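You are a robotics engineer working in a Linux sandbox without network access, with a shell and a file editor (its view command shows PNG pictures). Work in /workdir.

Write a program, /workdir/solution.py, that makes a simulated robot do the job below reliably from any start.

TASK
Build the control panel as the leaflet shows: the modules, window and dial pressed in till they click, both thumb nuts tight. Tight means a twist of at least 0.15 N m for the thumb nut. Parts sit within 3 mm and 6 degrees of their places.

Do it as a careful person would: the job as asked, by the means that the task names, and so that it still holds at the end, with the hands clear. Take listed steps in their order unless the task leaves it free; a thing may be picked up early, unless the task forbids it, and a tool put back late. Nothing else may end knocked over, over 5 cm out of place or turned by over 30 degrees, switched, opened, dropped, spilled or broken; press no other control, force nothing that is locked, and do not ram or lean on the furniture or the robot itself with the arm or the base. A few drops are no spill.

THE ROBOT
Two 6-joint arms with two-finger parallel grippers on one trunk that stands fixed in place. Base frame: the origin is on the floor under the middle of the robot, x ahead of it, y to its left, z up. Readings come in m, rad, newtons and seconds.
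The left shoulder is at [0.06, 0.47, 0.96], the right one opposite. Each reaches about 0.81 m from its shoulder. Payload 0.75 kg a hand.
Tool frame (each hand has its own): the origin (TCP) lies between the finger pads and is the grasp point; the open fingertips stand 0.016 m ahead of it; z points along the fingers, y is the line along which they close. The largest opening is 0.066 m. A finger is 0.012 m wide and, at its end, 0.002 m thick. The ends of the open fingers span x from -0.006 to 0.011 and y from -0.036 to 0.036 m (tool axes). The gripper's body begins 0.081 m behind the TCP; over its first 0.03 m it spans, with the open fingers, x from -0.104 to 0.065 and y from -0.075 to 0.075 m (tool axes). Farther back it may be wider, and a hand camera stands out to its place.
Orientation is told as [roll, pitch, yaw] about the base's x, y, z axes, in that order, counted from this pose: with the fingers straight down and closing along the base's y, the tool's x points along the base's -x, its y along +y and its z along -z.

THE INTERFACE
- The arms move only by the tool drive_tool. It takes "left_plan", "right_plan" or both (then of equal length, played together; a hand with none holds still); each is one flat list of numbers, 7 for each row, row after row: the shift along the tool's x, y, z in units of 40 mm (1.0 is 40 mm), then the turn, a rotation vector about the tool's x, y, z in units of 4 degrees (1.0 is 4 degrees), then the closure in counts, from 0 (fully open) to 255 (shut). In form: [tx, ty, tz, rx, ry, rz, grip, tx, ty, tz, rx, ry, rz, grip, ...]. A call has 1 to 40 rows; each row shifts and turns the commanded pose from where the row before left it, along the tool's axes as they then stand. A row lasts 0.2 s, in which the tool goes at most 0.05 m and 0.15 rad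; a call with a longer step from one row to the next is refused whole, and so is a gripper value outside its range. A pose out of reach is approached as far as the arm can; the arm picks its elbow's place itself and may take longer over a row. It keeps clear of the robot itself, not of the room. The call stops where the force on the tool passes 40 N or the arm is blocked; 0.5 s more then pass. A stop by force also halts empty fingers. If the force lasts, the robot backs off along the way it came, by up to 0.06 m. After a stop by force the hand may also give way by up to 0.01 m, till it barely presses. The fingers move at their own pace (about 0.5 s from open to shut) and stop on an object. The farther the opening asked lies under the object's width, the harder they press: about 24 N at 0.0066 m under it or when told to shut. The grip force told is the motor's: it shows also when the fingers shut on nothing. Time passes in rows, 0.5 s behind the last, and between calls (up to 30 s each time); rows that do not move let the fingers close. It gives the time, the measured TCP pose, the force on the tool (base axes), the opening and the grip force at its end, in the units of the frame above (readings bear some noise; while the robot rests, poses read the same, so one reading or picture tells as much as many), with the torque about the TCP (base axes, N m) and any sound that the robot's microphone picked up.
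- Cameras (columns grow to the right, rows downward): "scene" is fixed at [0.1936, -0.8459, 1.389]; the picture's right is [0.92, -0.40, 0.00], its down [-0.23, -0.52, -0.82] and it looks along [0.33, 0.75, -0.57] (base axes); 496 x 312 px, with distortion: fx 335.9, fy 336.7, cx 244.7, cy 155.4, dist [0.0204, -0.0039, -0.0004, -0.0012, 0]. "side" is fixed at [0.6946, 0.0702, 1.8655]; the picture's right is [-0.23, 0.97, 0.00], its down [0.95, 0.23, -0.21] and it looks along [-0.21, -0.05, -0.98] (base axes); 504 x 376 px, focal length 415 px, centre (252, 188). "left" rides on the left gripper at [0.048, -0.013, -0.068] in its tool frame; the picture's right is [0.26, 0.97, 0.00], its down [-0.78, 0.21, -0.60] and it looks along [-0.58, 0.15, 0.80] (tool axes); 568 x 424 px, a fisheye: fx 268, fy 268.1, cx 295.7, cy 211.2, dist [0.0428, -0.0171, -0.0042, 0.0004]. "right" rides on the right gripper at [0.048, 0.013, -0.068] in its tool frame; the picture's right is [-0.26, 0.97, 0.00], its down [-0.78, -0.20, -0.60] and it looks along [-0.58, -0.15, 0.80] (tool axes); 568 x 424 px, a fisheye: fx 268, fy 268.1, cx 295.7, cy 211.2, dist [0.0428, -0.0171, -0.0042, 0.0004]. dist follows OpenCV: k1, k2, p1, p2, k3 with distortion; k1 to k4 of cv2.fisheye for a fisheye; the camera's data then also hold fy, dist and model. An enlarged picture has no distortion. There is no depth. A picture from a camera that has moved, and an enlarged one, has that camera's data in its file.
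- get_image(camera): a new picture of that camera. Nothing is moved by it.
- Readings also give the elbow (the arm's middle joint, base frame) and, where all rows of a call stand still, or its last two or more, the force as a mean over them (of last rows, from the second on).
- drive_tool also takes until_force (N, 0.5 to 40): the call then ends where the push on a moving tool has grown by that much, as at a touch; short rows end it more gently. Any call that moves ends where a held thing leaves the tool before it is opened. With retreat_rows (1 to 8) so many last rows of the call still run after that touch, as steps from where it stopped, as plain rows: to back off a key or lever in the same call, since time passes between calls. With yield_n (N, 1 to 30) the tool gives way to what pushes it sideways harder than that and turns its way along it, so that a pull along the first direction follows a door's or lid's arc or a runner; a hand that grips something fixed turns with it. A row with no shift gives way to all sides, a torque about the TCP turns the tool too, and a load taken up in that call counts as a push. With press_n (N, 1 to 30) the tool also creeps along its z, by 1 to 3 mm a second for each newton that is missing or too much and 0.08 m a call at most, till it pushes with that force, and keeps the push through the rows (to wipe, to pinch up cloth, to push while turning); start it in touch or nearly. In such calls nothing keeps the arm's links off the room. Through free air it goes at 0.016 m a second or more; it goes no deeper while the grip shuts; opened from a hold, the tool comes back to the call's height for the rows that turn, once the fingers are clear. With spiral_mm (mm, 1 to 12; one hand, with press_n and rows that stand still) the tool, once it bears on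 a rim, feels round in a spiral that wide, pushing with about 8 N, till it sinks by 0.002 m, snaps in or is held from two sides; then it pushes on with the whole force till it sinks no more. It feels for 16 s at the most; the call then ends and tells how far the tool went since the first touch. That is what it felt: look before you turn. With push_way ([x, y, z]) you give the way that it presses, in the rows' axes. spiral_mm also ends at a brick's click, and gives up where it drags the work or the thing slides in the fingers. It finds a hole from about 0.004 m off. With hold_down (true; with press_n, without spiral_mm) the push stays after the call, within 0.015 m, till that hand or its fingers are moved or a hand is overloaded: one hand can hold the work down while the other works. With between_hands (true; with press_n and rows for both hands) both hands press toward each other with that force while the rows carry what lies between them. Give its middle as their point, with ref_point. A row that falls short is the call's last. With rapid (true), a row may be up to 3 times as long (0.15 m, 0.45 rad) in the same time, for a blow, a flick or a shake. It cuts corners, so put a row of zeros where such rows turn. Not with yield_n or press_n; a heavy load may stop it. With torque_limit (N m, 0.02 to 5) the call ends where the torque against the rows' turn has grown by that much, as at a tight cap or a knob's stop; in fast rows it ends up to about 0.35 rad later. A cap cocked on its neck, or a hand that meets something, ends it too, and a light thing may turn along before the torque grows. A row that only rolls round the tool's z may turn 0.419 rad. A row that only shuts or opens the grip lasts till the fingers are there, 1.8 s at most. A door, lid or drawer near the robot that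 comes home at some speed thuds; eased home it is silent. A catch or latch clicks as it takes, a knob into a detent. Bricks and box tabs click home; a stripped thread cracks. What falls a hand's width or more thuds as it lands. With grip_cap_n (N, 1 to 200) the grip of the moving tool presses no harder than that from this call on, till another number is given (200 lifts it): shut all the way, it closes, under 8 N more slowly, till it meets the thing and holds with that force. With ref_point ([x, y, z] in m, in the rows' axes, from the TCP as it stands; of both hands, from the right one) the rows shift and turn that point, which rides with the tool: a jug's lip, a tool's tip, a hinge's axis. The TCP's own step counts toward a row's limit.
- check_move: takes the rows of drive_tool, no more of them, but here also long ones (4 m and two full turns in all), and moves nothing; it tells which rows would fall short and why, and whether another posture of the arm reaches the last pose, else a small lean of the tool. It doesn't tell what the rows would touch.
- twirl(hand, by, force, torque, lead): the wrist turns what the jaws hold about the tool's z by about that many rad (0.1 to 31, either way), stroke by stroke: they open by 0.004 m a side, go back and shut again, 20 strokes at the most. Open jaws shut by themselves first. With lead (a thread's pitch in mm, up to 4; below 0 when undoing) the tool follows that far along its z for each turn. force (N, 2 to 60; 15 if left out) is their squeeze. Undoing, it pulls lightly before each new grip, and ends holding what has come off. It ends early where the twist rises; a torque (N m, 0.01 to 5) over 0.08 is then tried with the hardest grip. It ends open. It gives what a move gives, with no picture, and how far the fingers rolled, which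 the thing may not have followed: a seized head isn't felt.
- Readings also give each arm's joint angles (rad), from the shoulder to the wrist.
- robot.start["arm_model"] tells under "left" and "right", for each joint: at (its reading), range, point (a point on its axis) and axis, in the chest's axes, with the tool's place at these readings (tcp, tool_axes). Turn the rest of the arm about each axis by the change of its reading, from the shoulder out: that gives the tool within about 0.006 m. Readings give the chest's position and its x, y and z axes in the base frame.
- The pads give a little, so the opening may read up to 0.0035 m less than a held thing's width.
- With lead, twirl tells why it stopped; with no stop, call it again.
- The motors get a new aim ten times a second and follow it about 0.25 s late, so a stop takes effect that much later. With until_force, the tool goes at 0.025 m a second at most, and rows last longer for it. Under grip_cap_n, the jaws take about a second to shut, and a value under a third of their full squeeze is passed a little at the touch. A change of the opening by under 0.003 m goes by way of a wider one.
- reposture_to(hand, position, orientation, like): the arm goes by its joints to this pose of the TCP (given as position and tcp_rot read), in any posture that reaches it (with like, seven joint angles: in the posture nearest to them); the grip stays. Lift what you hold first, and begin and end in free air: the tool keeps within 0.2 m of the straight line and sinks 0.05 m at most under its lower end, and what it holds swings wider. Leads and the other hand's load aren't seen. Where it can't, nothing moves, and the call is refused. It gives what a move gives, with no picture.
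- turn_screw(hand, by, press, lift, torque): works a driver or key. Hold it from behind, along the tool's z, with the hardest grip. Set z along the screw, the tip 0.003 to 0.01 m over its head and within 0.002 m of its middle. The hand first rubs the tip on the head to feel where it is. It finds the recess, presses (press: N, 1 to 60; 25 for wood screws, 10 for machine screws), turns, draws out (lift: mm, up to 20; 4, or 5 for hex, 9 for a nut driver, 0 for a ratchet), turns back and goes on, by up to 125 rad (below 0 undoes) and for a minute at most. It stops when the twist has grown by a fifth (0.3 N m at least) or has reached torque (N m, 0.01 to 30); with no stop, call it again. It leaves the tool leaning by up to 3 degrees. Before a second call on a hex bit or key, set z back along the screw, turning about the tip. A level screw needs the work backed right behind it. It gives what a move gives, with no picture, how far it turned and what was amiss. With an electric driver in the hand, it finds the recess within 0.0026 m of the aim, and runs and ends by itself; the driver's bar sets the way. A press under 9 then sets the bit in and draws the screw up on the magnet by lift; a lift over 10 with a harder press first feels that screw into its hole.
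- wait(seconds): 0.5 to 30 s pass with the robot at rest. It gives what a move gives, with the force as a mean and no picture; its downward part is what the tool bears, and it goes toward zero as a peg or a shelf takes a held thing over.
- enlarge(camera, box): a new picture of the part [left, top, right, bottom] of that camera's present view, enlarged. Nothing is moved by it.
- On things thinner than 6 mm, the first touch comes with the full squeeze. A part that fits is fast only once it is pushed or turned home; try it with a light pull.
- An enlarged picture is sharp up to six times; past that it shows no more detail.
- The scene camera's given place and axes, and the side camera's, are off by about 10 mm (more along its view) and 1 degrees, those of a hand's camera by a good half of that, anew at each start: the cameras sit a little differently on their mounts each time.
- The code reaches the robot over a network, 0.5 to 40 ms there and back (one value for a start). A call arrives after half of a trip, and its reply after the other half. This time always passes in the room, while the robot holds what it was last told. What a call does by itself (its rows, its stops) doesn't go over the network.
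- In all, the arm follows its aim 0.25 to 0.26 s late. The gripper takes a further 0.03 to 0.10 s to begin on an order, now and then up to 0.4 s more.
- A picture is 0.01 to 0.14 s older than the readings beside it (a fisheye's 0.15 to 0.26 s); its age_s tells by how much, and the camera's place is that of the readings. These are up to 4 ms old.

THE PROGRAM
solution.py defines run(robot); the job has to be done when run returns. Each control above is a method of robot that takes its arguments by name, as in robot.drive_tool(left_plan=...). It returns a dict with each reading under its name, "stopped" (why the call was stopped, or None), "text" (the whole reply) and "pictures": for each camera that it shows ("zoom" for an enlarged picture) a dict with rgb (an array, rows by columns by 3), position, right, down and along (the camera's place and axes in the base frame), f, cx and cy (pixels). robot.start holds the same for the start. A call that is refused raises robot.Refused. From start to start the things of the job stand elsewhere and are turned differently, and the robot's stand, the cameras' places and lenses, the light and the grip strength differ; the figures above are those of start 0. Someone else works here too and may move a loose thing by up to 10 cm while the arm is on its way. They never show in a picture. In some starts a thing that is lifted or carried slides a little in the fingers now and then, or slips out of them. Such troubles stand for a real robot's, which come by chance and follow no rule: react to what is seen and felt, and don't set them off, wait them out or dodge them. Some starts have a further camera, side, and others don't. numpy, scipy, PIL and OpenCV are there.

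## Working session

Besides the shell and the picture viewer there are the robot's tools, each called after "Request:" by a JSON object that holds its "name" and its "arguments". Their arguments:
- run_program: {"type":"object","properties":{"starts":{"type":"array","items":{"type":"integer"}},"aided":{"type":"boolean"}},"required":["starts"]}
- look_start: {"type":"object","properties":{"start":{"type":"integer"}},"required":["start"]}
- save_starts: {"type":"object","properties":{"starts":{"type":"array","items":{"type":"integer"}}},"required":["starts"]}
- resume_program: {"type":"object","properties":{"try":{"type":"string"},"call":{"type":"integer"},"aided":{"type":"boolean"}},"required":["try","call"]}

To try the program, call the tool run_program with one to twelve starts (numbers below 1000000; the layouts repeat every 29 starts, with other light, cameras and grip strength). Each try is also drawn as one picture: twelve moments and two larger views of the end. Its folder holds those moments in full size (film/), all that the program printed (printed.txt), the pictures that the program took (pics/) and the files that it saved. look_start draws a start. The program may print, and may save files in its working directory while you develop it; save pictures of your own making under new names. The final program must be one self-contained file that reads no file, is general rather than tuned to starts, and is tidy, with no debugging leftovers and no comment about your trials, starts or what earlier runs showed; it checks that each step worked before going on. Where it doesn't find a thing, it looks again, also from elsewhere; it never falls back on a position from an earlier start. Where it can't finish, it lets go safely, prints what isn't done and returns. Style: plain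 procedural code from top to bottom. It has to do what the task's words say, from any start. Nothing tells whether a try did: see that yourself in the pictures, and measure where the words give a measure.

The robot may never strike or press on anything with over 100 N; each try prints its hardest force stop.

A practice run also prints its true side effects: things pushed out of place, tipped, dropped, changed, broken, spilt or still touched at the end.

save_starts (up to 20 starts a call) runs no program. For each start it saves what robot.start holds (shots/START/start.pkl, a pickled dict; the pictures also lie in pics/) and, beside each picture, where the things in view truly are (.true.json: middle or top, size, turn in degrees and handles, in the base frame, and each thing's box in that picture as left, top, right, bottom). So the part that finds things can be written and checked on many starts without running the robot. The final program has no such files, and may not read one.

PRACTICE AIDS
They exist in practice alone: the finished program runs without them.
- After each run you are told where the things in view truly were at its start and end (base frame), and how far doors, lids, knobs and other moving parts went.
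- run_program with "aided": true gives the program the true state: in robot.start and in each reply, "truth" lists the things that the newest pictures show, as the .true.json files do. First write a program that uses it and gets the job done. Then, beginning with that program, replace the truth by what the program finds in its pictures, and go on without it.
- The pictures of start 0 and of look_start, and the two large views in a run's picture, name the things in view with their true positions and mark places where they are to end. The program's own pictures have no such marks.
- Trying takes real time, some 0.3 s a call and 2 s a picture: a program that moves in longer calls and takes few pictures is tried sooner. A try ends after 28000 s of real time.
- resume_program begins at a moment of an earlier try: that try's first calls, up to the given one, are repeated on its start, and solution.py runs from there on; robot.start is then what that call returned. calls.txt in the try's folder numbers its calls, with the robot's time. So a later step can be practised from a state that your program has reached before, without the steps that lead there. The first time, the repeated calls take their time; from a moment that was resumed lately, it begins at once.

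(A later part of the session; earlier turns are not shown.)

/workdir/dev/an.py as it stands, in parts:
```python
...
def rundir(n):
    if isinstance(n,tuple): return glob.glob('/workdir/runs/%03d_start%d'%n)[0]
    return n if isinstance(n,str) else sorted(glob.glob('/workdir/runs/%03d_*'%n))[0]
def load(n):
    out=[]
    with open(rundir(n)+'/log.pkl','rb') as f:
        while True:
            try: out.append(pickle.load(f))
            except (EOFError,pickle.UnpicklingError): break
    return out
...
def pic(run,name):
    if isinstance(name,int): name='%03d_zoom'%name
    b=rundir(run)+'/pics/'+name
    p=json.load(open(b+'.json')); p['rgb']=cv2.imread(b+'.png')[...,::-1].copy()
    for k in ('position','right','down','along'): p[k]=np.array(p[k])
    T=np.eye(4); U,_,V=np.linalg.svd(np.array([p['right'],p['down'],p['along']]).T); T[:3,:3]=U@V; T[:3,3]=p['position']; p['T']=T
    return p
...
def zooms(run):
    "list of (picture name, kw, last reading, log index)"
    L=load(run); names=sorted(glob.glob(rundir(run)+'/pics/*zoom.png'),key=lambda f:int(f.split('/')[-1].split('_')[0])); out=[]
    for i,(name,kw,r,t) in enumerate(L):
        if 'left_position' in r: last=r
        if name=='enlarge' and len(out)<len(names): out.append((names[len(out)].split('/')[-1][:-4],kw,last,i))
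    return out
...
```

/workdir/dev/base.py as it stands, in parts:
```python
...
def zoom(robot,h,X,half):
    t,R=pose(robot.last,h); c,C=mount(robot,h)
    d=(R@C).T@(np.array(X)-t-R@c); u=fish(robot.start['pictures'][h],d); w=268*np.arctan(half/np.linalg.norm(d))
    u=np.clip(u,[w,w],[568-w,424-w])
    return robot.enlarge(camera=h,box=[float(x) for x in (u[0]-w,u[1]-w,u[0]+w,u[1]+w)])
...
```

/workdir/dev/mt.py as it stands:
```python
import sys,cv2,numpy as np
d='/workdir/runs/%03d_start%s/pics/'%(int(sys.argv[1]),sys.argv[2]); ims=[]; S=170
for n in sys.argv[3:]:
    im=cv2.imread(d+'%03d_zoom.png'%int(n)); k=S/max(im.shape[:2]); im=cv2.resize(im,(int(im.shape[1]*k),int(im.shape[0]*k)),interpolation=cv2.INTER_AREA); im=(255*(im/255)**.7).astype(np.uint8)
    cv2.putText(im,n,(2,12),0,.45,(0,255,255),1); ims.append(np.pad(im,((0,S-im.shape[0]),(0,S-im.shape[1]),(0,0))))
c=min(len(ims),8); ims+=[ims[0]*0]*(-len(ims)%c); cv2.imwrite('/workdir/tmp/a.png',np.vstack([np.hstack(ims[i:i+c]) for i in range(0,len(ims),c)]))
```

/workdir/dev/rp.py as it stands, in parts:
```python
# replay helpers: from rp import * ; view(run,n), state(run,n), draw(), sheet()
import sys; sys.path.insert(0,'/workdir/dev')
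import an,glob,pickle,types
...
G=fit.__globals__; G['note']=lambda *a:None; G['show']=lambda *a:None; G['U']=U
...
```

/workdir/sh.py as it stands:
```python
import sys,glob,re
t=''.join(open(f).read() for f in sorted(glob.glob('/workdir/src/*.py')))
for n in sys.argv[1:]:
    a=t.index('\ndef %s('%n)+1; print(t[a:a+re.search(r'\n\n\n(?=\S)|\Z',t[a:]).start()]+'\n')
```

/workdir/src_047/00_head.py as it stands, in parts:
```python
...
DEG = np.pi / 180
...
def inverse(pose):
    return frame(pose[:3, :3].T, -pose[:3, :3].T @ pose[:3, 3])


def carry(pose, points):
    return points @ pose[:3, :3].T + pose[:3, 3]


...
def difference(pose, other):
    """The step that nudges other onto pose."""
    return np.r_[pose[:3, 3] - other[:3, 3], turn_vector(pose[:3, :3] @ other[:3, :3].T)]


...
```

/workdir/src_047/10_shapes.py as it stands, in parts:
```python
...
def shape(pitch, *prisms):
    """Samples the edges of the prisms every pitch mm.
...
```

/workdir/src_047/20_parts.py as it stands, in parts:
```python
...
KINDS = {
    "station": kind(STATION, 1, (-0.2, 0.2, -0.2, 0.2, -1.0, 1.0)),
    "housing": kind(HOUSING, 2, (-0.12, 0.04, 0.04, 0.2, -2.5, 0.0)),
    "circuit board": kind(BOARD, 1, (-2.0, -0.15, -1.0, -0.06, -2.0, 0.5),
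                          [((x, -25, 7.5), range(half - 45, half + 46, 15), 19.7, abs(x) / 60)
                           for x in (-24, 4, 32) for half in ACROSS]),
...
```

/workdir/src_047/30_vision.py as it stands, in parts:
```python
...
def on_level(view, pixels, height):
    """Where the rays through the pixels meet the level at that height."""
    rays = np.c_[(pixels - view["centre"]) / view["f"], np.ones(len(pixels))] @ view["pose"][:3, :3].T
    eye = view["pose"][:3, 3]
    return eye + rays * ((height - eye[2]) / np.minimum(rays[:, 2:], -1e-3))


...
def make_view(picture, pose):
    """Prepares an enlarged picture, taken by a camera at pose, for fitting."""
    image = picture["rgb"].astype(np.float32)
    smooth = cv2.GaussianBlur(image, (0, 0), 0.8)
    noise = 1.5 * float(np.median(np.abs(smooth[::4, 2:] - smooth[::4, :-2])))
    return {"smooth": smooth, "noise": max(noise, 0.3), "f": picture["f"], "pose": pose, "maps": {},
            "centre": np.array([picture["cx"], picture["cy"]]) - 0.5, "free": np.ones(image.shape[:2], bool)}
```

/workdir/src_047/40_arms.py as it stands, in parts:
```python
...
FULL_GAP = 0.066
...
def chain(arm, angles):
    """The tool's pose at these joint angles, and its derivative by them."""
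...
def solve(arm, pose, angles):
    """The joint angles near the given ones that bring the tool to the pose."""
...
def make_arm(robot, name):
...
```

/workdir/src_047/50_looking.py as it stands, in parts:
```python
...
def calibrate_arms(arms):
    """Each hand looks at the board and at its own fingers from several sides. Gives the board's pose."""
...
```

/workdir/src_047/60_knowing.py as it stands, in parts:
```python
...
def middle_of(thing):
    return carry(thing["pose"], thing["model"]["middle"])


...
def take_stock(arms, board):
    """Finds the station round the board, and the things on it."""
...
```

View /workdir/tmp/a.png

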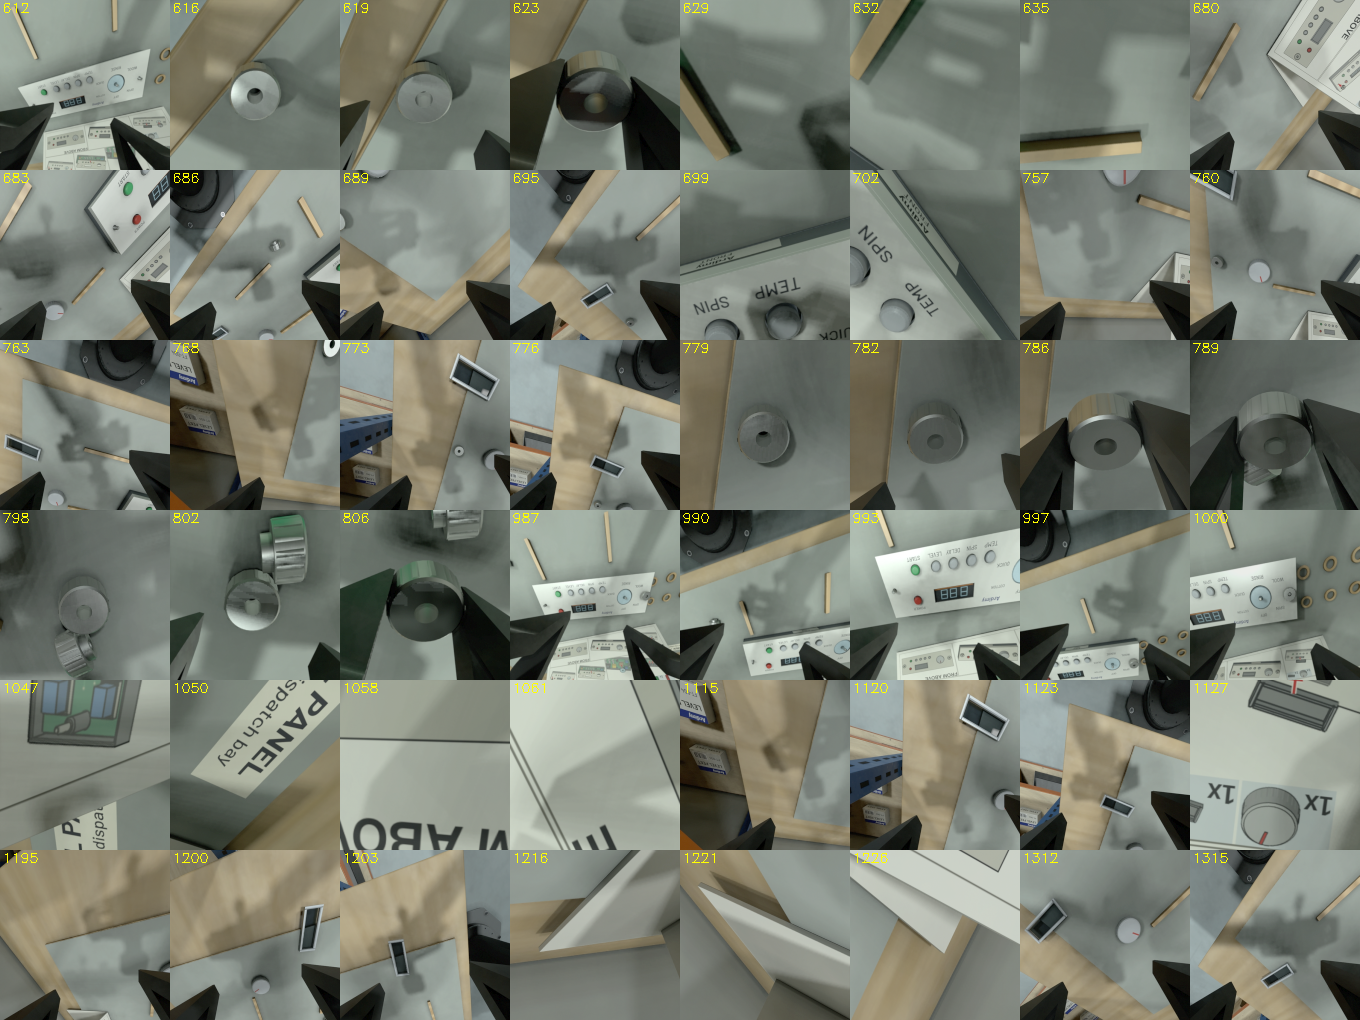

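```bash
cd /workdir; python3 sh.py search survey take_stock is_taken; cat src/35_finding.py
```

```text
def search(bench, views, things):
    """Gives the things the most convincing poses that the views show for them.

    Where two kinds claim one place, the one that has less to fall back on gets it.
    """
    options = []
    for thing in things:
        thing["pose"] = None
    for name in dict.fromkeys(thing["name"] for thing in things):
        alike, guesses, found = [thing for thing in things if thing["name"] == name], [], []
        thing = max(alike, key=lambda thing: thing["handled"])
        for score, pose in scan([views] if is_large(thing) else [[view] for view in views], thing, bench["station"]):
            known = any(np.linalg.norm(difference(pose, other)[:3]) < 8 * MM for _, other in guesses)
            if (len(guesses) < len(alike) + 7 and not known and not is_taken(bench, thing, pose)
                    and is_on_table(views, bench["station"], pose)):
                guesses.append((score, pose))
        for score, guess in guesses[:1 if is_large(thing) else None]:
            support, pose = (1, guess) if is_large(thing) else identify(views, thing, guess, neighbours(bench, thing, guess))
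            if score + support > 1.45:
                found.append((score + support, pose))
        found.sort(key=lambda option: -option[0])
        middles = np.array([carry(pose, thing["model"]["middle"]) for _, pose in found])
        scores = [score for k, (score, _) in enumerate(found) if (np.linalg.norm(middles[:k] - middles[k], axis=1) > 0.014).all()]
        spare = (scores[len(alike):] + [1.45])[0]
        options += [(score + 0.5 * max(score - spare, 0) + 0.6 * (thing["model"]["radius"] > 0.02), score, alike, pose)
                    for score, pose in found]
    for _, score, alike, pose in sorted(options, key=lambda option: -option[0]):
        thing = next((thing for thing in alike if thing["pose"] is None and not is_taken(bench, thing, pose)), None)
        if thing:
            thing["pose"] = pose
            note(" search", thing["name"], score, middle_of(thing) / MM)

def survey(bench, shift=0.0, twist=0.0, rows=(-0.13, 0.04)):
    """Pictures of the bench from above, apart from where the leaflet stands."""
    targets = [carry(bench["station"], np.array([x, y, 0]))
               for x in np.arange(-0.45, 0.5, 0.18) + shift for y in rows if y < 0.1 or abs(x) > 0.2]
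    views = []
    for arm in bench["arms"][::-1]:
        for target in sorted((t for t in targets if t[1] * arm["shoulder"][1] > 0), key=lambda t: abs(t[1])):
            x, y, _ = target - arm["shoulder"]
            views.append(look_at(bench, arm, target, 0.29, 0.16, twist - np.arctan2(y, x) / DEG))
    return views

def take_stock(arms, board):
    """Finds the station round the board, and the things on it."""
    station = frame(turn(-Z * np.pi / 2), board[:3, 3] + [0.137, 0, -0.009])
    bench = {"arms": arms, "station": station, "hold": None, "mistakes": [], "sounds": [], "lane": [],
             "fixtures": np.full(MAP_SPOTS.shape[:2], station[2, 3], np.float32),
             "things": [new_thing("housing"), new_thing("circuit board", board)] + [new_thing(s[0]) for s in STEPS[1:]]}
    for arm in arms:
        arm["rack"], arm["sounds"] = station @ RACK_CORNER, bench["sounds"]
    views = survey(bench)
    station = bench["station"] = scan([views], KINDS["station"], station, np.arange(-110, -70, 0.5) * DEG)[0][1]
    bench["fixtures"] = ground(station, MAP_SPOTS).astype(np.float32)
    stamp(bench["fixtures"], STATION, station)
    stamp(bench["fixtures"], LEAFLET, station @ LEAFLET_STAND)
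    x, y = np.mgrid[-0.44:0.44:0.01, -0.21:0.1:0.01].reshape(2, -1)
    mat = carry(station, np.c_[x, y, 0 * x][np.abs(x) > 0.16])
    for arm in arms:
        arm["rack"] = station @ RACK_CORNER
        seen = [(view, pixels_of(view, mat)) for view in views if view["white"] is arm["white"]]
        colours = np.log(np.vstack([sample(v["smooth"], p[None])[0, in_sight(v, p)] for v, p in seen]) + 6)
        arm["white"][:] = np.median(colours - colours[:, 1:2], 0) + np.percentile(colours[:, 1], 70)
        note("arm", arm["errors"][:6] / DEG, arm["errors"][6:] / U, np.exp(arm["white"]))
    for large in (True, False):
        search(bench, views, [t for t in bench["things"] if t["pose"] is None and is_large(t) == large])
    return bench

def is_taken(bench, thing, pose):
    """Whether something else is known to be where the thing is guessed to be."""
    middle = carry(pose, thing["model"]["middle"])
    x, y, _ = carry(inverse(bench["station"]), middle)
    behind = middle + 0.018 * bench["station"][:3, 1]
    if abs(x) > 0.57 or bench["fixtures"][cells(behind)] > bench["station"][2, 3] + 0.012:
        return True
    if any(np.hypot(*(body["section"][0][:2] - [x, y])) < 11 * MM for body in STATION["solids"]):
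        return True
    if any(name == thing["name"] and np.linalg.norm((spot - middle)[:2]) < 0.01 for name, spot in bench["mistakes"]):
        return True
    return not is_large(thing) and any(
        (np.abs(carry(inverse(other["pose"]), middle) - other["model"]["middle"]) < other["model"]["size"] / 2
         + 0.02 * np.abs(other["pose"][2, :3])).all()
        for other in bench["things"] if other["pose"] is not None and not (thing["handled"] and is_large(other)))



# ---------------------------------------------------------------- finding things

# How much wider a colour's bounds are under the hand.
IN_SHADOW = np.array([[-0.12, 0.08], [-0.16, 0.08], [-2.5, 0.5]])
WOOD = np.array([[0.1, 0.6], [-1.2, -0.12], [-2.5, 1.2]])


def ground(station, spots):
    """The height of the mat, or of the table beside it."""
    x, y = np.moveaxis((spots[..., :2] - station[:2, 3]) @ station[:2, :2], -1, 0)
    low = STATION["corners"][0]
    return station[2, 3] + low[2] * ((np.abs(x) > -low[0]) | (y < low[1]))


def pixels_of(view, points):
    return project(view, carry(inverse(view["pose"]), points))


def has_colour(view, colours, bounds):
    """How well the colours lie within the bounds, from 0 to 1."""
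    red, green, blue = np.moveaxis(np.log(colours + 6) - view["white"], -1, 0)
    shades = np.stack([red - green, blue - green, green], -1)
    outside = np.maximum(bounds[:, 0] - shades, shades - bounds[:, 1]) / [0.03, 0.03, 0.3]
    return np.clip(0.5 - outside.max(-1), 0, 1)


def upward(axis):
    """The least turn that brings the axis upright."""
    about = np.cross(axis, Z) + 1e-9 * X
    return turn(about / np.linalg.norm(about) * np.arccos(np.clip(axis[2], -1, 1)))


def resting(model, rotation, spot, height):
    """The pose of a model so turned, with its middle over the spot and its lowest point at the height."""
    return frame(rotation, [*(spot[:2] - rotation[:2] @ model["middle"]), height - (model["skin"] @ rotation[2]).min()])


def level_maps(views, bounds, spots, heights):
    """The edges' doubled directions and the colour's match, as the views show them at these heights."""
    total, count = np.zeros((*heights.shape, 3), np.float32), np.full(heights.shape, 1e-6, np.float32)
    for view in views:
        pixels = pixels_of(view, np.dstack([spots, heights]))
        image = cv2.GaussianBlur(sample(view["smooth"], pixels), (0, 0), 0.5)
        seen = in_sight(view, pixels.reshape(-1, 2)).reshape(heights.shape)
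        total += np.dstack([directions(image, view["noise"]), has_colour(view, image, bounds)]) * seen[..., None]
        count += seen
    return total / count[..., None]


def field_of(view):
    """The lower and upper corner of the stretch of bench that the view shows well."""
    half = 0.35 * min(view["free"].shape) / view["f"] * np.linalg.norm(view["target"] - view["pose"][:3, 3])
    return view["target"][:2] + [[-half], [half]]


def template(model, pose, cell):
    """The model seen from above: the height of its outline, the outline's places and directions, and its patch."""
    half = int(model["radius"] / cell) + 5
    line = outline({"pose": frame(np.diag([1, -1, -1]), 5 * Z), "f": 5 / cell, "centre": 0}, model, pose, clip=False)
    wanted = (line["normals"] @ [1, -1j]) ** 2 * line["weight"] / line["weight"].sum()
    window = np.dstack(np.meshgrid(*[np.arange(-half, half + 1) * cell] * 2))
    inside = np.isfinite(top_heights(model, pose, window.reshape(-1, 2))).reshape(window.shape[:2])
    border = ndimage.binary_dilation(inside, iterations=4) & ~inside
    patch = (0.4 * inside / inside.sum() - 0.15 * border / border.sum()).astype(np.float32)
    return np.median(carry(pose, line["points"])[:, 2]), line["pixels"] @ [1, -1j], wanted, patch


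def kernels(places, wanted, patch, yaw):
    """A template turned by the yaw, as one kernel for each of the level maps."""
    half, turned, edges = len(patch) // 2, np.round(places * np.exp(1j * yaw)), np.zeros(patch.shape, np.complex64)
    np.add.at(edges, (half + turned.imag.astype(int), half + turned.real.astype(int)), wanted * np.exp(2j * yaw))
    turning = cv2.getRotationMatrix2D((half, half), -yaw / DEG, 1)
    return edges.real.copy(), edges.imag.copy(), cv2.warpAffine(patch, turning, patch.shape)


def scan(groups, kind, station, yaws=None):
    """The poses at which the kind's outline and colour best match a group of views, the best first."""
    model, found = kind["model"], []
    cell, foot = np.clip(model["radius"] / 18, MM, 2 * MM), model["corners"][0, 2]
    for up in kind["ups"]:
        folds = kind["folds"] if up[2] else 1 if model is SELECTOR else 2
        turns = np.arange(0, 2 * np.pi / folds, 2.5 * cell / model["radius"]) if folds else np.zeros(1)
        turns = turns if yaws is None else yaws
        level, *pattern = template(model, resting(model, upward(up), np.zeros(2), foot), cell)
        for views in groups:
            corners = np.vstack([field_of(view) for view in views])
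            spots = np.dstack(np.meshgrid(*[np.arange(*ends, cell) for ends in zip(corners.min(0), corners.max(0))]))
            floor = ground(station, spots)
            maps = cv2.split(level_maps(views, kind["colour"], spots, cv2.blur(floor, (31, 31)) + level))
            if cv2.blur(maps[2], (7, 7)).max() < 0.4:
                continue
            best, best_yaw = np.full(floor.shape, -1, np.float32), np.zeros(floor.shape)
            for yaw in turns:
                score = sum(cv2.filter2D(m, -1, k, borderType=cv2.BORDER_CONSTANT) for m, k in zip(maps, kernels(*pattern, yaw)))
                best_yaw[score > best] = yaw
                best = np.maximum(best, score)
            for i, j in np.argwhere((best == cv2.dilate(best, np.ones((11, 11)))) & (best > 0.35)):
                pose = resting(model, turn(Z * best_yaw[i, j]) @ upward(up), spots[i, j], floor[i, j] + foot)
                found.append((best[i, j] + 0.15 * up[2] - 0.1, pose))
    return sorted(found, key=lambda f: -f[0])


def colour_share(view, kind, pose, leeway=0.0):
    """How much of the thing's side that faces the camera has its colour."""
    model = kind["model"]
    eye = carry(inverse(pose), view["pose"][:3, 3])
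    ways = unit(model["middle"] + 0.7 * (model["skin"] - model["middle"]) - eye)
    lengths = first_hit(model, np.broadcast_to(eye, ways.shape), ways)
    pixels = pixels_of(view, carry(pose, eye + ways[np.isfinite(lengths)]))
    pixels = pixels[in_sight(view, pixels)]
    return has_colour(view, sample(view["smooth"], pixels[None]), kind["colour"] + leeway).mean() if len(pixels) else 0.0


def is_on_table(views, station, pose):
    """Whether the pose lies over the mat, or in front of it with the table's wood to both sides."""
    x, y, _ = carry(inverse(station), pose[:3, 3])
    spots = carry(station, np.linspace([x - 0.09, y, -0.009], [x + 0.09, y, -0.009], 30))
    return y > -0.228 or any(
        has_colour(view, sample(view["smooth"], pixels[None]), WOOD)[0] @ in_sight(view, pixels) > 8
        for view, pixels in ((view, pixels_of(view, spots)) for view in views))


def has_stripe(view, pose):
    """Whether an orange stripe runs along the top of a display at that pose."""
    x, y = np.mgrid[-30:31:5, -13:14]
    spots = carry(pose, np.dstack([x, y, 0 * x + 18]) * MM)
    red, _, blue = np.median(np.log(sample(view["smooth"], pixels_of(view, spots)) + 6), axis=0).T
    return pose[2, 2] > 0.7 and np.max(red - blue) > np.median(red - blue) + 0.2


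def identify(views, kind, guess, others):
    """Fits a guess in all views that show it. Gives how convincing it is, and its pose."""
    model = kind["model"]
    middle = carry(guess, model["middle"][None])
    results = []
    for view in views:
        if in_sight(view, pixels_of(view, middle))[0]:
            pose = slide(view, model, guess, 0.005 * view["f"] / np.linalg.norm(middle - view["pose"][:3, 3]), 1, others)[1]
            found = fit(view, model, pose, spread(2, 8), others, 8)
            if found["share"]:
                stripe = model is DISPLAY and has_stripe(view, found["pose"])
                results.append((found["share"] + 0.6 * (colour_share(view, kind, found["pose"]) + stripe), found["pose"]))
    if not results:
        return 0.0, guess
    return np.mean([score for score, _ in results]), max(results, key=lambda r: r[0])[1]


def orientations(kind, step):
    """The ways in which a thing can lie, with its tilt in steps of so many degrees."""
    folds = kind["folds"]
    for tilt in np.arange(0, 91 if kind["reversible"] or len(kind["ups"]) == 1 else 181, step) * DEG:
        on_end = abs(np.sin(tilt)) < 0.01
        sides = [0] if on_end or not folds else np.arange(0, 359 / folds, step / np.sin(tilt)) * DEG
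        yaws = np.arange(0, 359 / (folds or 359) if on_end else 359, 6 if kind["model"]["radius"] > 0.03 else 10) * DEG
        for side in sides:
            for yaw in yaws:
                yield turn(Z * yaw) @ turn(-Y * tilt) @ turn(-Z * side)


def reoriented(model, pose, rotation):
    """The pose with another rotation and the same middle."""
    return frame(rotation, carry(pose, model["middle"]) - rotation @ model["middle"])


def likeliness(kind, pose):
    """A little for standing upright, and much against standing on its head, or on its edge if it is flat."""
    upness = abs(pose[2, 2]) if kind["reversible"] else pose[2, 2]
    return 0.02 * upness - 0.15 * (upness < (0.6 if len(kind["ups"]) == 1 and not kind["reversible"] else -0.8))


def with_mark(view, pose):
    """The dial's pose turned so that its y runs along the red mark."""
    spots = np.mgrid[-20:20:0.3, -20:20:0.3, 20.2:21].reshape(3, -1).T
    spots = spots[np.linalg.norm(spots[:, :2], axis=1) < 19]
    red, green, _ = np.log(sample(view["smooth"], pixels_of(view, carry(pose, spots[None] * MM)))[0] + 20).T
    redness = red - green - np.median(red - green)
    weights = np.clip(redness / redness.max(), 0.35, 0.55) - 0.35
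    way = np.linalg.eigh(np.cov(spots[:, :2].T, aweights=weights, ddof=0))[1][:, 1]
    x, y = way * np.sign(weights @ spots[:, :2] @ way)
    note(" mark", redness.max(), np.arctan2(-x, y) / DEG)
    return pose @ frame(turn(Z * np.arctan2(-x, y)))


def buried_share(model, pose, others):
    """How much of the model's core would lie within the other things or under them."""
    core = carry(pose, model["middle"] + 0.6 * (model["skin"] - model["middle"]))
    tops = np.max([0 * core[:, 2], *(top_heights(*other, core[:, :2]) for other in others)], axis=0)
    return np.mean(tops > core[:, 2] + 3 * MM)


def recognise(view, kind, guesses, shift, others=(), doubt=spread(4, 8), count=10):
    """The best of the guesses, each free to be shift mm off. The first, and so many promising ones, are fitted.

    Gives how convincing it is, and its pose.
    """
    model = kind["model"]
    scale = view["f"] / np.linalg.norm(carry(guesses[0], model["middle"]) - view["pose"][:3, 3])
    shrink = int(np.clip(min(model["radius"], 0.025) * scale / 18, 2, 8))
    slid = [slide(view, model, guess, shift * MM * scale, shrink, others) for guess in guesses]
    best = sorted(slid, key=lambda s: -s[0] - likeliness(kind, s[1]))[:count]
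    doubt, results = doubt / (1 + (0.4 * MM * scale) ** 2), []
    for pose, favour in [(guesses[0], 0.02), (slid[0][1], 0.02)] + [(pose, 0) for _, pose in best]:
        found = fit(view, model, pose, doubt, others, 3 * shrink + 4)
        found = fit(view, model, found["pose"], doubt, others, 8)
        score = found["share"] * min(1.0, 0.5 + 2.5 * colour_share(view, kind, found["pose"], IN_SHADOW))
        score *= 1 - buried_share(model, found["pose"], others)
        results.append((score + favour + likeliness(kind, found["pose"]), score, found["pose"]))
    _, score, pose = max(results, key=lambda r: r[0])
    return score + min(0, likeliness(kind, pose)), with_mark(view, pose) if model is DIAL else pose
```

```bash
cd /workdir; python3 sh.py look look_at calibrate_arms; cat runs/047_start264/pics/686_zoom.json
```

```text
def look(arm, points, margin=0.0):
    """An enlarged picture of the points, and of margin metres round them, ready for fitting."""
    lens = arm["lens"]
    mount = camera_mount(arm, arm["errors"])
    seen = carry(inverse(tool_pose(arm) @ mount), np.atleast_2d(points))
    angle = np.arctan2(np.linalg.norm(seen[:, :2], axis=1), seen[:, 2])[:, None].clip(0, 1.2)
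    radius = lens["f"] * angle * np.polyval([*lens["dist"][::-1], 1], angle ** 2)
    pixels = [lens["cx"], lens["cy"]] + radius * unit(seen[:, :2])
    border = lens["f"] * np.arctan(margin / np.linalg.norm(seen, axis=1, keepdims=True))
    height, width = lens["rgb"].shape[:2]
    low = np.clip((pixels - border).min(0), [50, 0], [width - 110, height - 80])
    high = np.clip((pixels + border).max(0), low + 80, [width - 30, height])
    picture = arm["robot"].enlarge(camera=arm["name"], box=[float(v) for v in (*low, *high)])["pictures"]["zoom"]
    view = dict(make_view(picture, tool_pose(arm) @ mount), target=np.atleast_2d(points).mean(0), white=arm["white"])
    covered = np.zeros(view["free"].shape, np.uint8)
    for side in (-1, 1):
        for piece in (FINGER, KNUCKLE):
            corners = project(view, carry(inverse(mount), on_finger(piece, side, arm["gap"])))
            cv2.fillConvexPoly(covered, cv2.convexHull(corners.clip(-2e4, 2e4).astype(np.int32)), 1)
    view["free"] = cv2.distanceTransform(1 - covered, cv2.DIST_L2, 3) > 2 + 0.006 * view["f"]
    return view

def look_at(bench, arm, target, distance, margin, twist=0.0, lean=-5.0, roll=0.0):
    """Takes an open hand's camera to about that distance from the target, and looks."""
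    heights = widened(height_map(bench), 15)
    for distance in distance + np.arange(0, 0.1, 0.01):
        pose = viewpoint(arm, target, distance, twist, lean, roll, 17)
        points = carry(pose, hand_points(FULL_GAP))
        if (points[:, 2] > heights[cells(points)] + 0.012).all():
            break
    set_gap(arm, FULL_GAP)
    travel(bench, arm, pose)
    return look(arm, target, margin)

def calibrate_arms(arms):
    """Each hand looks at the board and at its own fingers from several sides. Gives the board's pose."""
    sightings = []
    for arm in arms[::-1]:
        park(arm)
    for k, arm in enumerate(arms):
        park(arms[1 - k])
        side = np.sign(arm["shoulder"][1])
        expected = find_board(arm)
        board = board if k else expected
        good, views = 0, []
        for n, (distance, twist, lean, roll, slant) in enumerate(CALIBRATION_VIEWS):
            arm["grip"] = 90 * (n % 2)
            target = expected[:3, 3] + side * 0.05 * Y
            move(arm, viewpoint(arm, target, distance, side * twist, lean, side * roll, slant), rest=2)
            view = look(arm, [target, carry(tool_pose(arm), np.array([-0.06, 0, 0.12]))], 0.12)
            views.append((view, arm["gap"]))
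            found = seek(view, BOARD, expected, *((20, 3) if good < 3 else (8, 0)))
            if found["share"] > 0.55:
                sightings.append((k, arm["angles"], *sighting(view, found, spread(0.5, 0.13))))
                expected = board = calibrate(arms, sightings, board)
                good += 1
        fingers = sight_fingers(arm, views)
        note("good views", good)
        if good < 4 or not fingers:
            raise RuntimeError(f"the {arm['name']} hand doesn't see the circuit board and its fingers well enough")
        sightings += [(k, None, *seen) for seen in fingers]
        board = calibrate(arms, sightings, board)
    return board

{"position": [0.3049, 0.0102, 1.0324], "right": [0.6842, 0.7273, 0.0533], "down": [0.557, -0.5684, 0.6055], "along": [0.4707, -0.3846, -0.7941], "f": 414.1, "cx": 266.8, "cy": 475.2, "age_s": 0.221}
```

Request:
{"name": "save_starts", "arguments": {"starts": [264]}}

```text
shots/264: start.pkl, pics/000_scene.true.json, pics/000_right.true.json, pics/000_left.true.json, pics/000_side.true.json
```

```bash
cd /workdir; cat > dev/tr.py <<'E'
# replay of a TIDY run from its pictures: from tr import *; bench=replay(RUN,START) (needs save_starts); view_at(bench,n)
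import sys; sys.path.insert(0,'/workdir/dev')
from rp import *
import os
ST={}
_look=G['look']
def _set(arm,n):
    p=an.pic(ST['run'],n); tool=p['T']@inverse(arm['mount'])
    w=carry(tool,-.2*Z)-arm['shoulder']; q=np.array([np.arctan2(w[1],w[0])*arm['axes'][0][2],.5,1.1,0,1.5,0.]); 
    q[5]=min(np.arange(-3,3,.3),key=lambda a:np.linalg.norm(difference(tool,chain(arm,np.r_[q[:5],a])[0])[3:]))
    for _ in range(4): q=solve(arm,tool,q)
    arm['angles']=q; arm['gap']=FULL_GAP*(1-arm['grip']/255); arm['robot']=types.SimpleNamespace(enlarge=lambda **k:{'pictures':{'zoom':p}})
    return np.linalg.norm(difference(tool,chain(arm,q)[0]))
def _fake(arm,points,margin=0.):
    _set(arm,ST['ns'].pop(0)); return _look(arm,points,margin)
def replay(r,s):
    ST['run']=(r,s); ST['all']=sorted(int(os.path.basename(f).split('_')[0]) for f in glob.glob(rundir((r,s))+'/pics/*zoom.png')); ST['ns']=list(ST['all'])
    f='/workdir/tmp/replay_%d_%d.pkl'%(r,s)
    if os.path.exists(f):
        b=pickle.load(open(f,'rb')); b['things']=[dict(KINDS[t['name']],**t) for t in b['things']]; return b
    for k in ('move','park','travel'): G[k]=lambda *a,**k:None
    G['look']=_fake
    robot=types.SimpleNamespace(start=pickle.load(open('/workdir/shots/%d/start.pkl'%s,'rb')))
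    arms=[make_arm(robot,n) for n in('right','left')]; b=take_stock(arms,calibrate_arms(arms))
    pickle.dump(dict(b,arms=[dict(a,robot=None) for a in arms],things=[{k:v for k,v in t.items() if k not in KINDS[t['name']]} for t in b['things']]),open(f,'wb')); return b
def view_at(b,n,name=None):
    p=an.pic(ST['run'],n); v=make_view(p,p['T']); t=on_level(v,np.array([v['free'].shape[::-1]])/2,.749)[0]
    arm=b['arms'][int(t[1]>0) if name is None else int(name=='left')]; arm['grip']=0; _set(arm,n); v=_look(arm,t,.1); v['target']=on_level(v,np.array([v['free'].shape[::-1]])/2,.749)[0]; v['n']=n; return v
E
cat > tmp/s264.py <<'E'
import sys; sys.path.insert(0,'/workdir/dev')
from tr import *
b=replay(47,264)
print(b['station'][:3,3]*1e3,[a['errors'][:6]/DEG for a in b['arms']])
for t in b['things']: print(t['name'],None if t['pose'] is None else middle_of(t)*1e3,end='; ')
print()
for n in ST['all']:
    if 612<n<790 or n>985:
        v=view_at(b,n); print(n,np.round(v['target'][:2]*100).astype(int),int(v['f']),end=' | ')
E
time python3 tmp/s264.py | sed 's/\[ */[/g; s/  */ /g'
```

```text
[533.1 211.6 747.8] [array([0.3, 0.2, -0.2, 0.9, -2.8, 1.8]), array([0.8, 0.3, -0. , -4.5, -0.2, 2. ])]
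housing [533.1 211.6 770.3]; circuit board [394.8 212.3 766.3]; selector switch [396.6 531.9 765.8]; display [426.9 628.3 756.3]; buzzer [309.7 423.4 754. ]; coding plug [453.5 409.4 756.6]; relay [545.4 445. 755.1]; relay [619.9 210. 755.4]; grey button [309.8 377.9 762.4]; grey button [304.7 554. 762.4]; grey button [546.8 632.4 762.4]; grey button [310.9 594.6 762.7]; green button [606. 385.2 762. ]; red button [332.7 514.8 762.2]; light ring [572.1 546.8 753.6]; fascia [507.1 -38.4 754.3]; thumb nut [317.6 -7.1 755.2]; thumb nut [568.1 -221.5 755.3]; dial [566.3 -134.2 757.7]; window [444.1 -236.2 754.1]; 
616 [31 0] 1048 | 619 [31 0] 1022 | 623 [32 -2] 1077 | 629 [42 16] 1031 | 632 [42 16] 1064 | 635 [42 15] 1041 | 638 [42 15] 1045 | 642 [41 18] 376 | 645 [39 15] 375 | 648 [36 17] 404 | 651 [53 17] 403 | 654 [36 35] 408 | 657 [53 36] 402 | 660 [35 53] 403 | 663 [52 54] 405 | 666 [69 54] 404 | 669 [35 71] 412 | 672 [52 72] 403 | 675 [68 72] 400 | 680 [71 1] 406 | 683 [54 1] 409 | 686 [37 1] 414 | 689 [71 -17] 399 | 692 [54 -17] 408 | 695 [37 -17] 407 | 699 [49 23] 1053 | 702 [49 23] 1041 | 706 [49 23] 1046 | 709 [49 23] 1041 | 712 [49 19] 1052 | 715 [49 19] 1043 | 719 [49 19] 1036 | 722 [49 19] 1051 | 725 [36 6] 405 | 728 [53 6] 400 | 731 [36 24] 408 | 734 [53 24] 407 | 737 [35 42] 406 | 740 [53 42] 405 | 743 [70 42] 404 | 746 [35 60] 409 | 749 [52 60] 406 | 752 [69 60] 405 | 757 [69 -11] 407 | 760 [53 -11] 407 | 763 [36 -11] 406 | 768 [70 -32] 372 | 773 [54 -31] 398 | 776 [36 -29] 409 | 779 [57 -22] 1067 | 782 [57 -22] 921 | 786 [60 -21] 984 | 789 [38 4] 991 | 987 [50 25] 283 | 990 [36 17] 405 | 993 [53 18] 406 | 997 [36 35] 405 | 1000 [53 36] 406 | 1003 [35 53] 402 | 1006 [52 54] 406 | 1009 [69 54] 403 | 1012 [35 71] 407 | 1015 [52 72] 405 | 1018 [69 72] 400 | 1022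 [71 1] 409 | 1025 [54 1] 408 | 1028 [37 1] 408 | 1031 [71 -17] 407 | 1034 [54 -17] 410 | 1037 [37 -17] 409 | 1041 [80 51] 1669 | 1047 [79 51] 1615 | 1050 [80 51] 1336 | 1053 [80 52] 1693 | 1058 [85 10] 1532 | 1061 [84 11] 1676 | 1066 [88 9] 1552 | 1069 [90 10] 1688 | 1072 [36 6] 402 | 1076 [53 6] 402 | 1079 [36 24] 403 | 1082 [53 24] 402 | 1085 [36 42] 405 | 1088 [53 42] 405 | 1091 [69 42] 402 | 1094 [35 60] 404 | 1097 [52 60] 406 | 1100 [69 60] 405 | 1104 [69 -11] 403 | 1107 [53 -11] 409 | 1110 [36 -11] 407 | 1115 [70 -32] 371 | 1120 [54 -31] 399 | 1123 [36 -29] 407 | 1127 [81 38] 1681 | 1131 [79 38] 1669 | 1134 [80 37] 1665 | 1137 [83 37] 1660 | 1140 [88 2] 1665 | 1143 [86 3] 1686 | 1146 [56 -7] 1693 | 1149 [85 4] 1651 | 1152 [39 9] 404 | 1155 [55 9] 404 | 1158 [38 27] 404 | 1161 [55 27] 404 | 1164 [38 45] 408 | 1168 [55 46] 401 | 1171 [72 46] 400 | 1174 [38 63] 406 | 1177 [54 63] 404 | 1180 [71 64] 404 | 1184 [71 -9] 405 | 1187 [55 -9] 406 | 1190 [38 -9] 402 | 1195 [74 -24] 379 | 1200 [55 -26] 398 | 1203 [38 -27] 409 | 1216 [64 11] 1693 | 1221 [62 12] 1600 | 1226 [74 8] 1615 | 1232 [63 10] 1674 | 1235 [62 11] 381 | 1238 [80 -2] 373 | 1242 [84 16] 1690 | 1245 [83 16] 1683 | 1248 [83 15] 1669 | 1251 [81 18] 1681 | 1256 [81 11] 1674 | 1259 [81 12] 1676 | 1262 [82 8] 1674 | 1265 [79 10] 1674 | 1269 [36 17] 410 | 1272 [53 18] 402 | 1275 [36 35] 403 | 1278 [53 36] 404 | 1281 [35 53] 406 | 1284 [52 54] 407 | 1287 [69 54] 405 | 1290 [35 72] 409 | 1293 [52 72] 407 | 1296 [68 72] 405 | 1300 [71 1] 404 | 1303 [54 1] 409 | 1306 [37 0] 407 | 1309 [71 -17] 404 | 1312 [54 -17] 409 | 1315 [37 -17] 407 | 
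real	1m11.125s
user	1m7.882s
sys	0m0.423s
```

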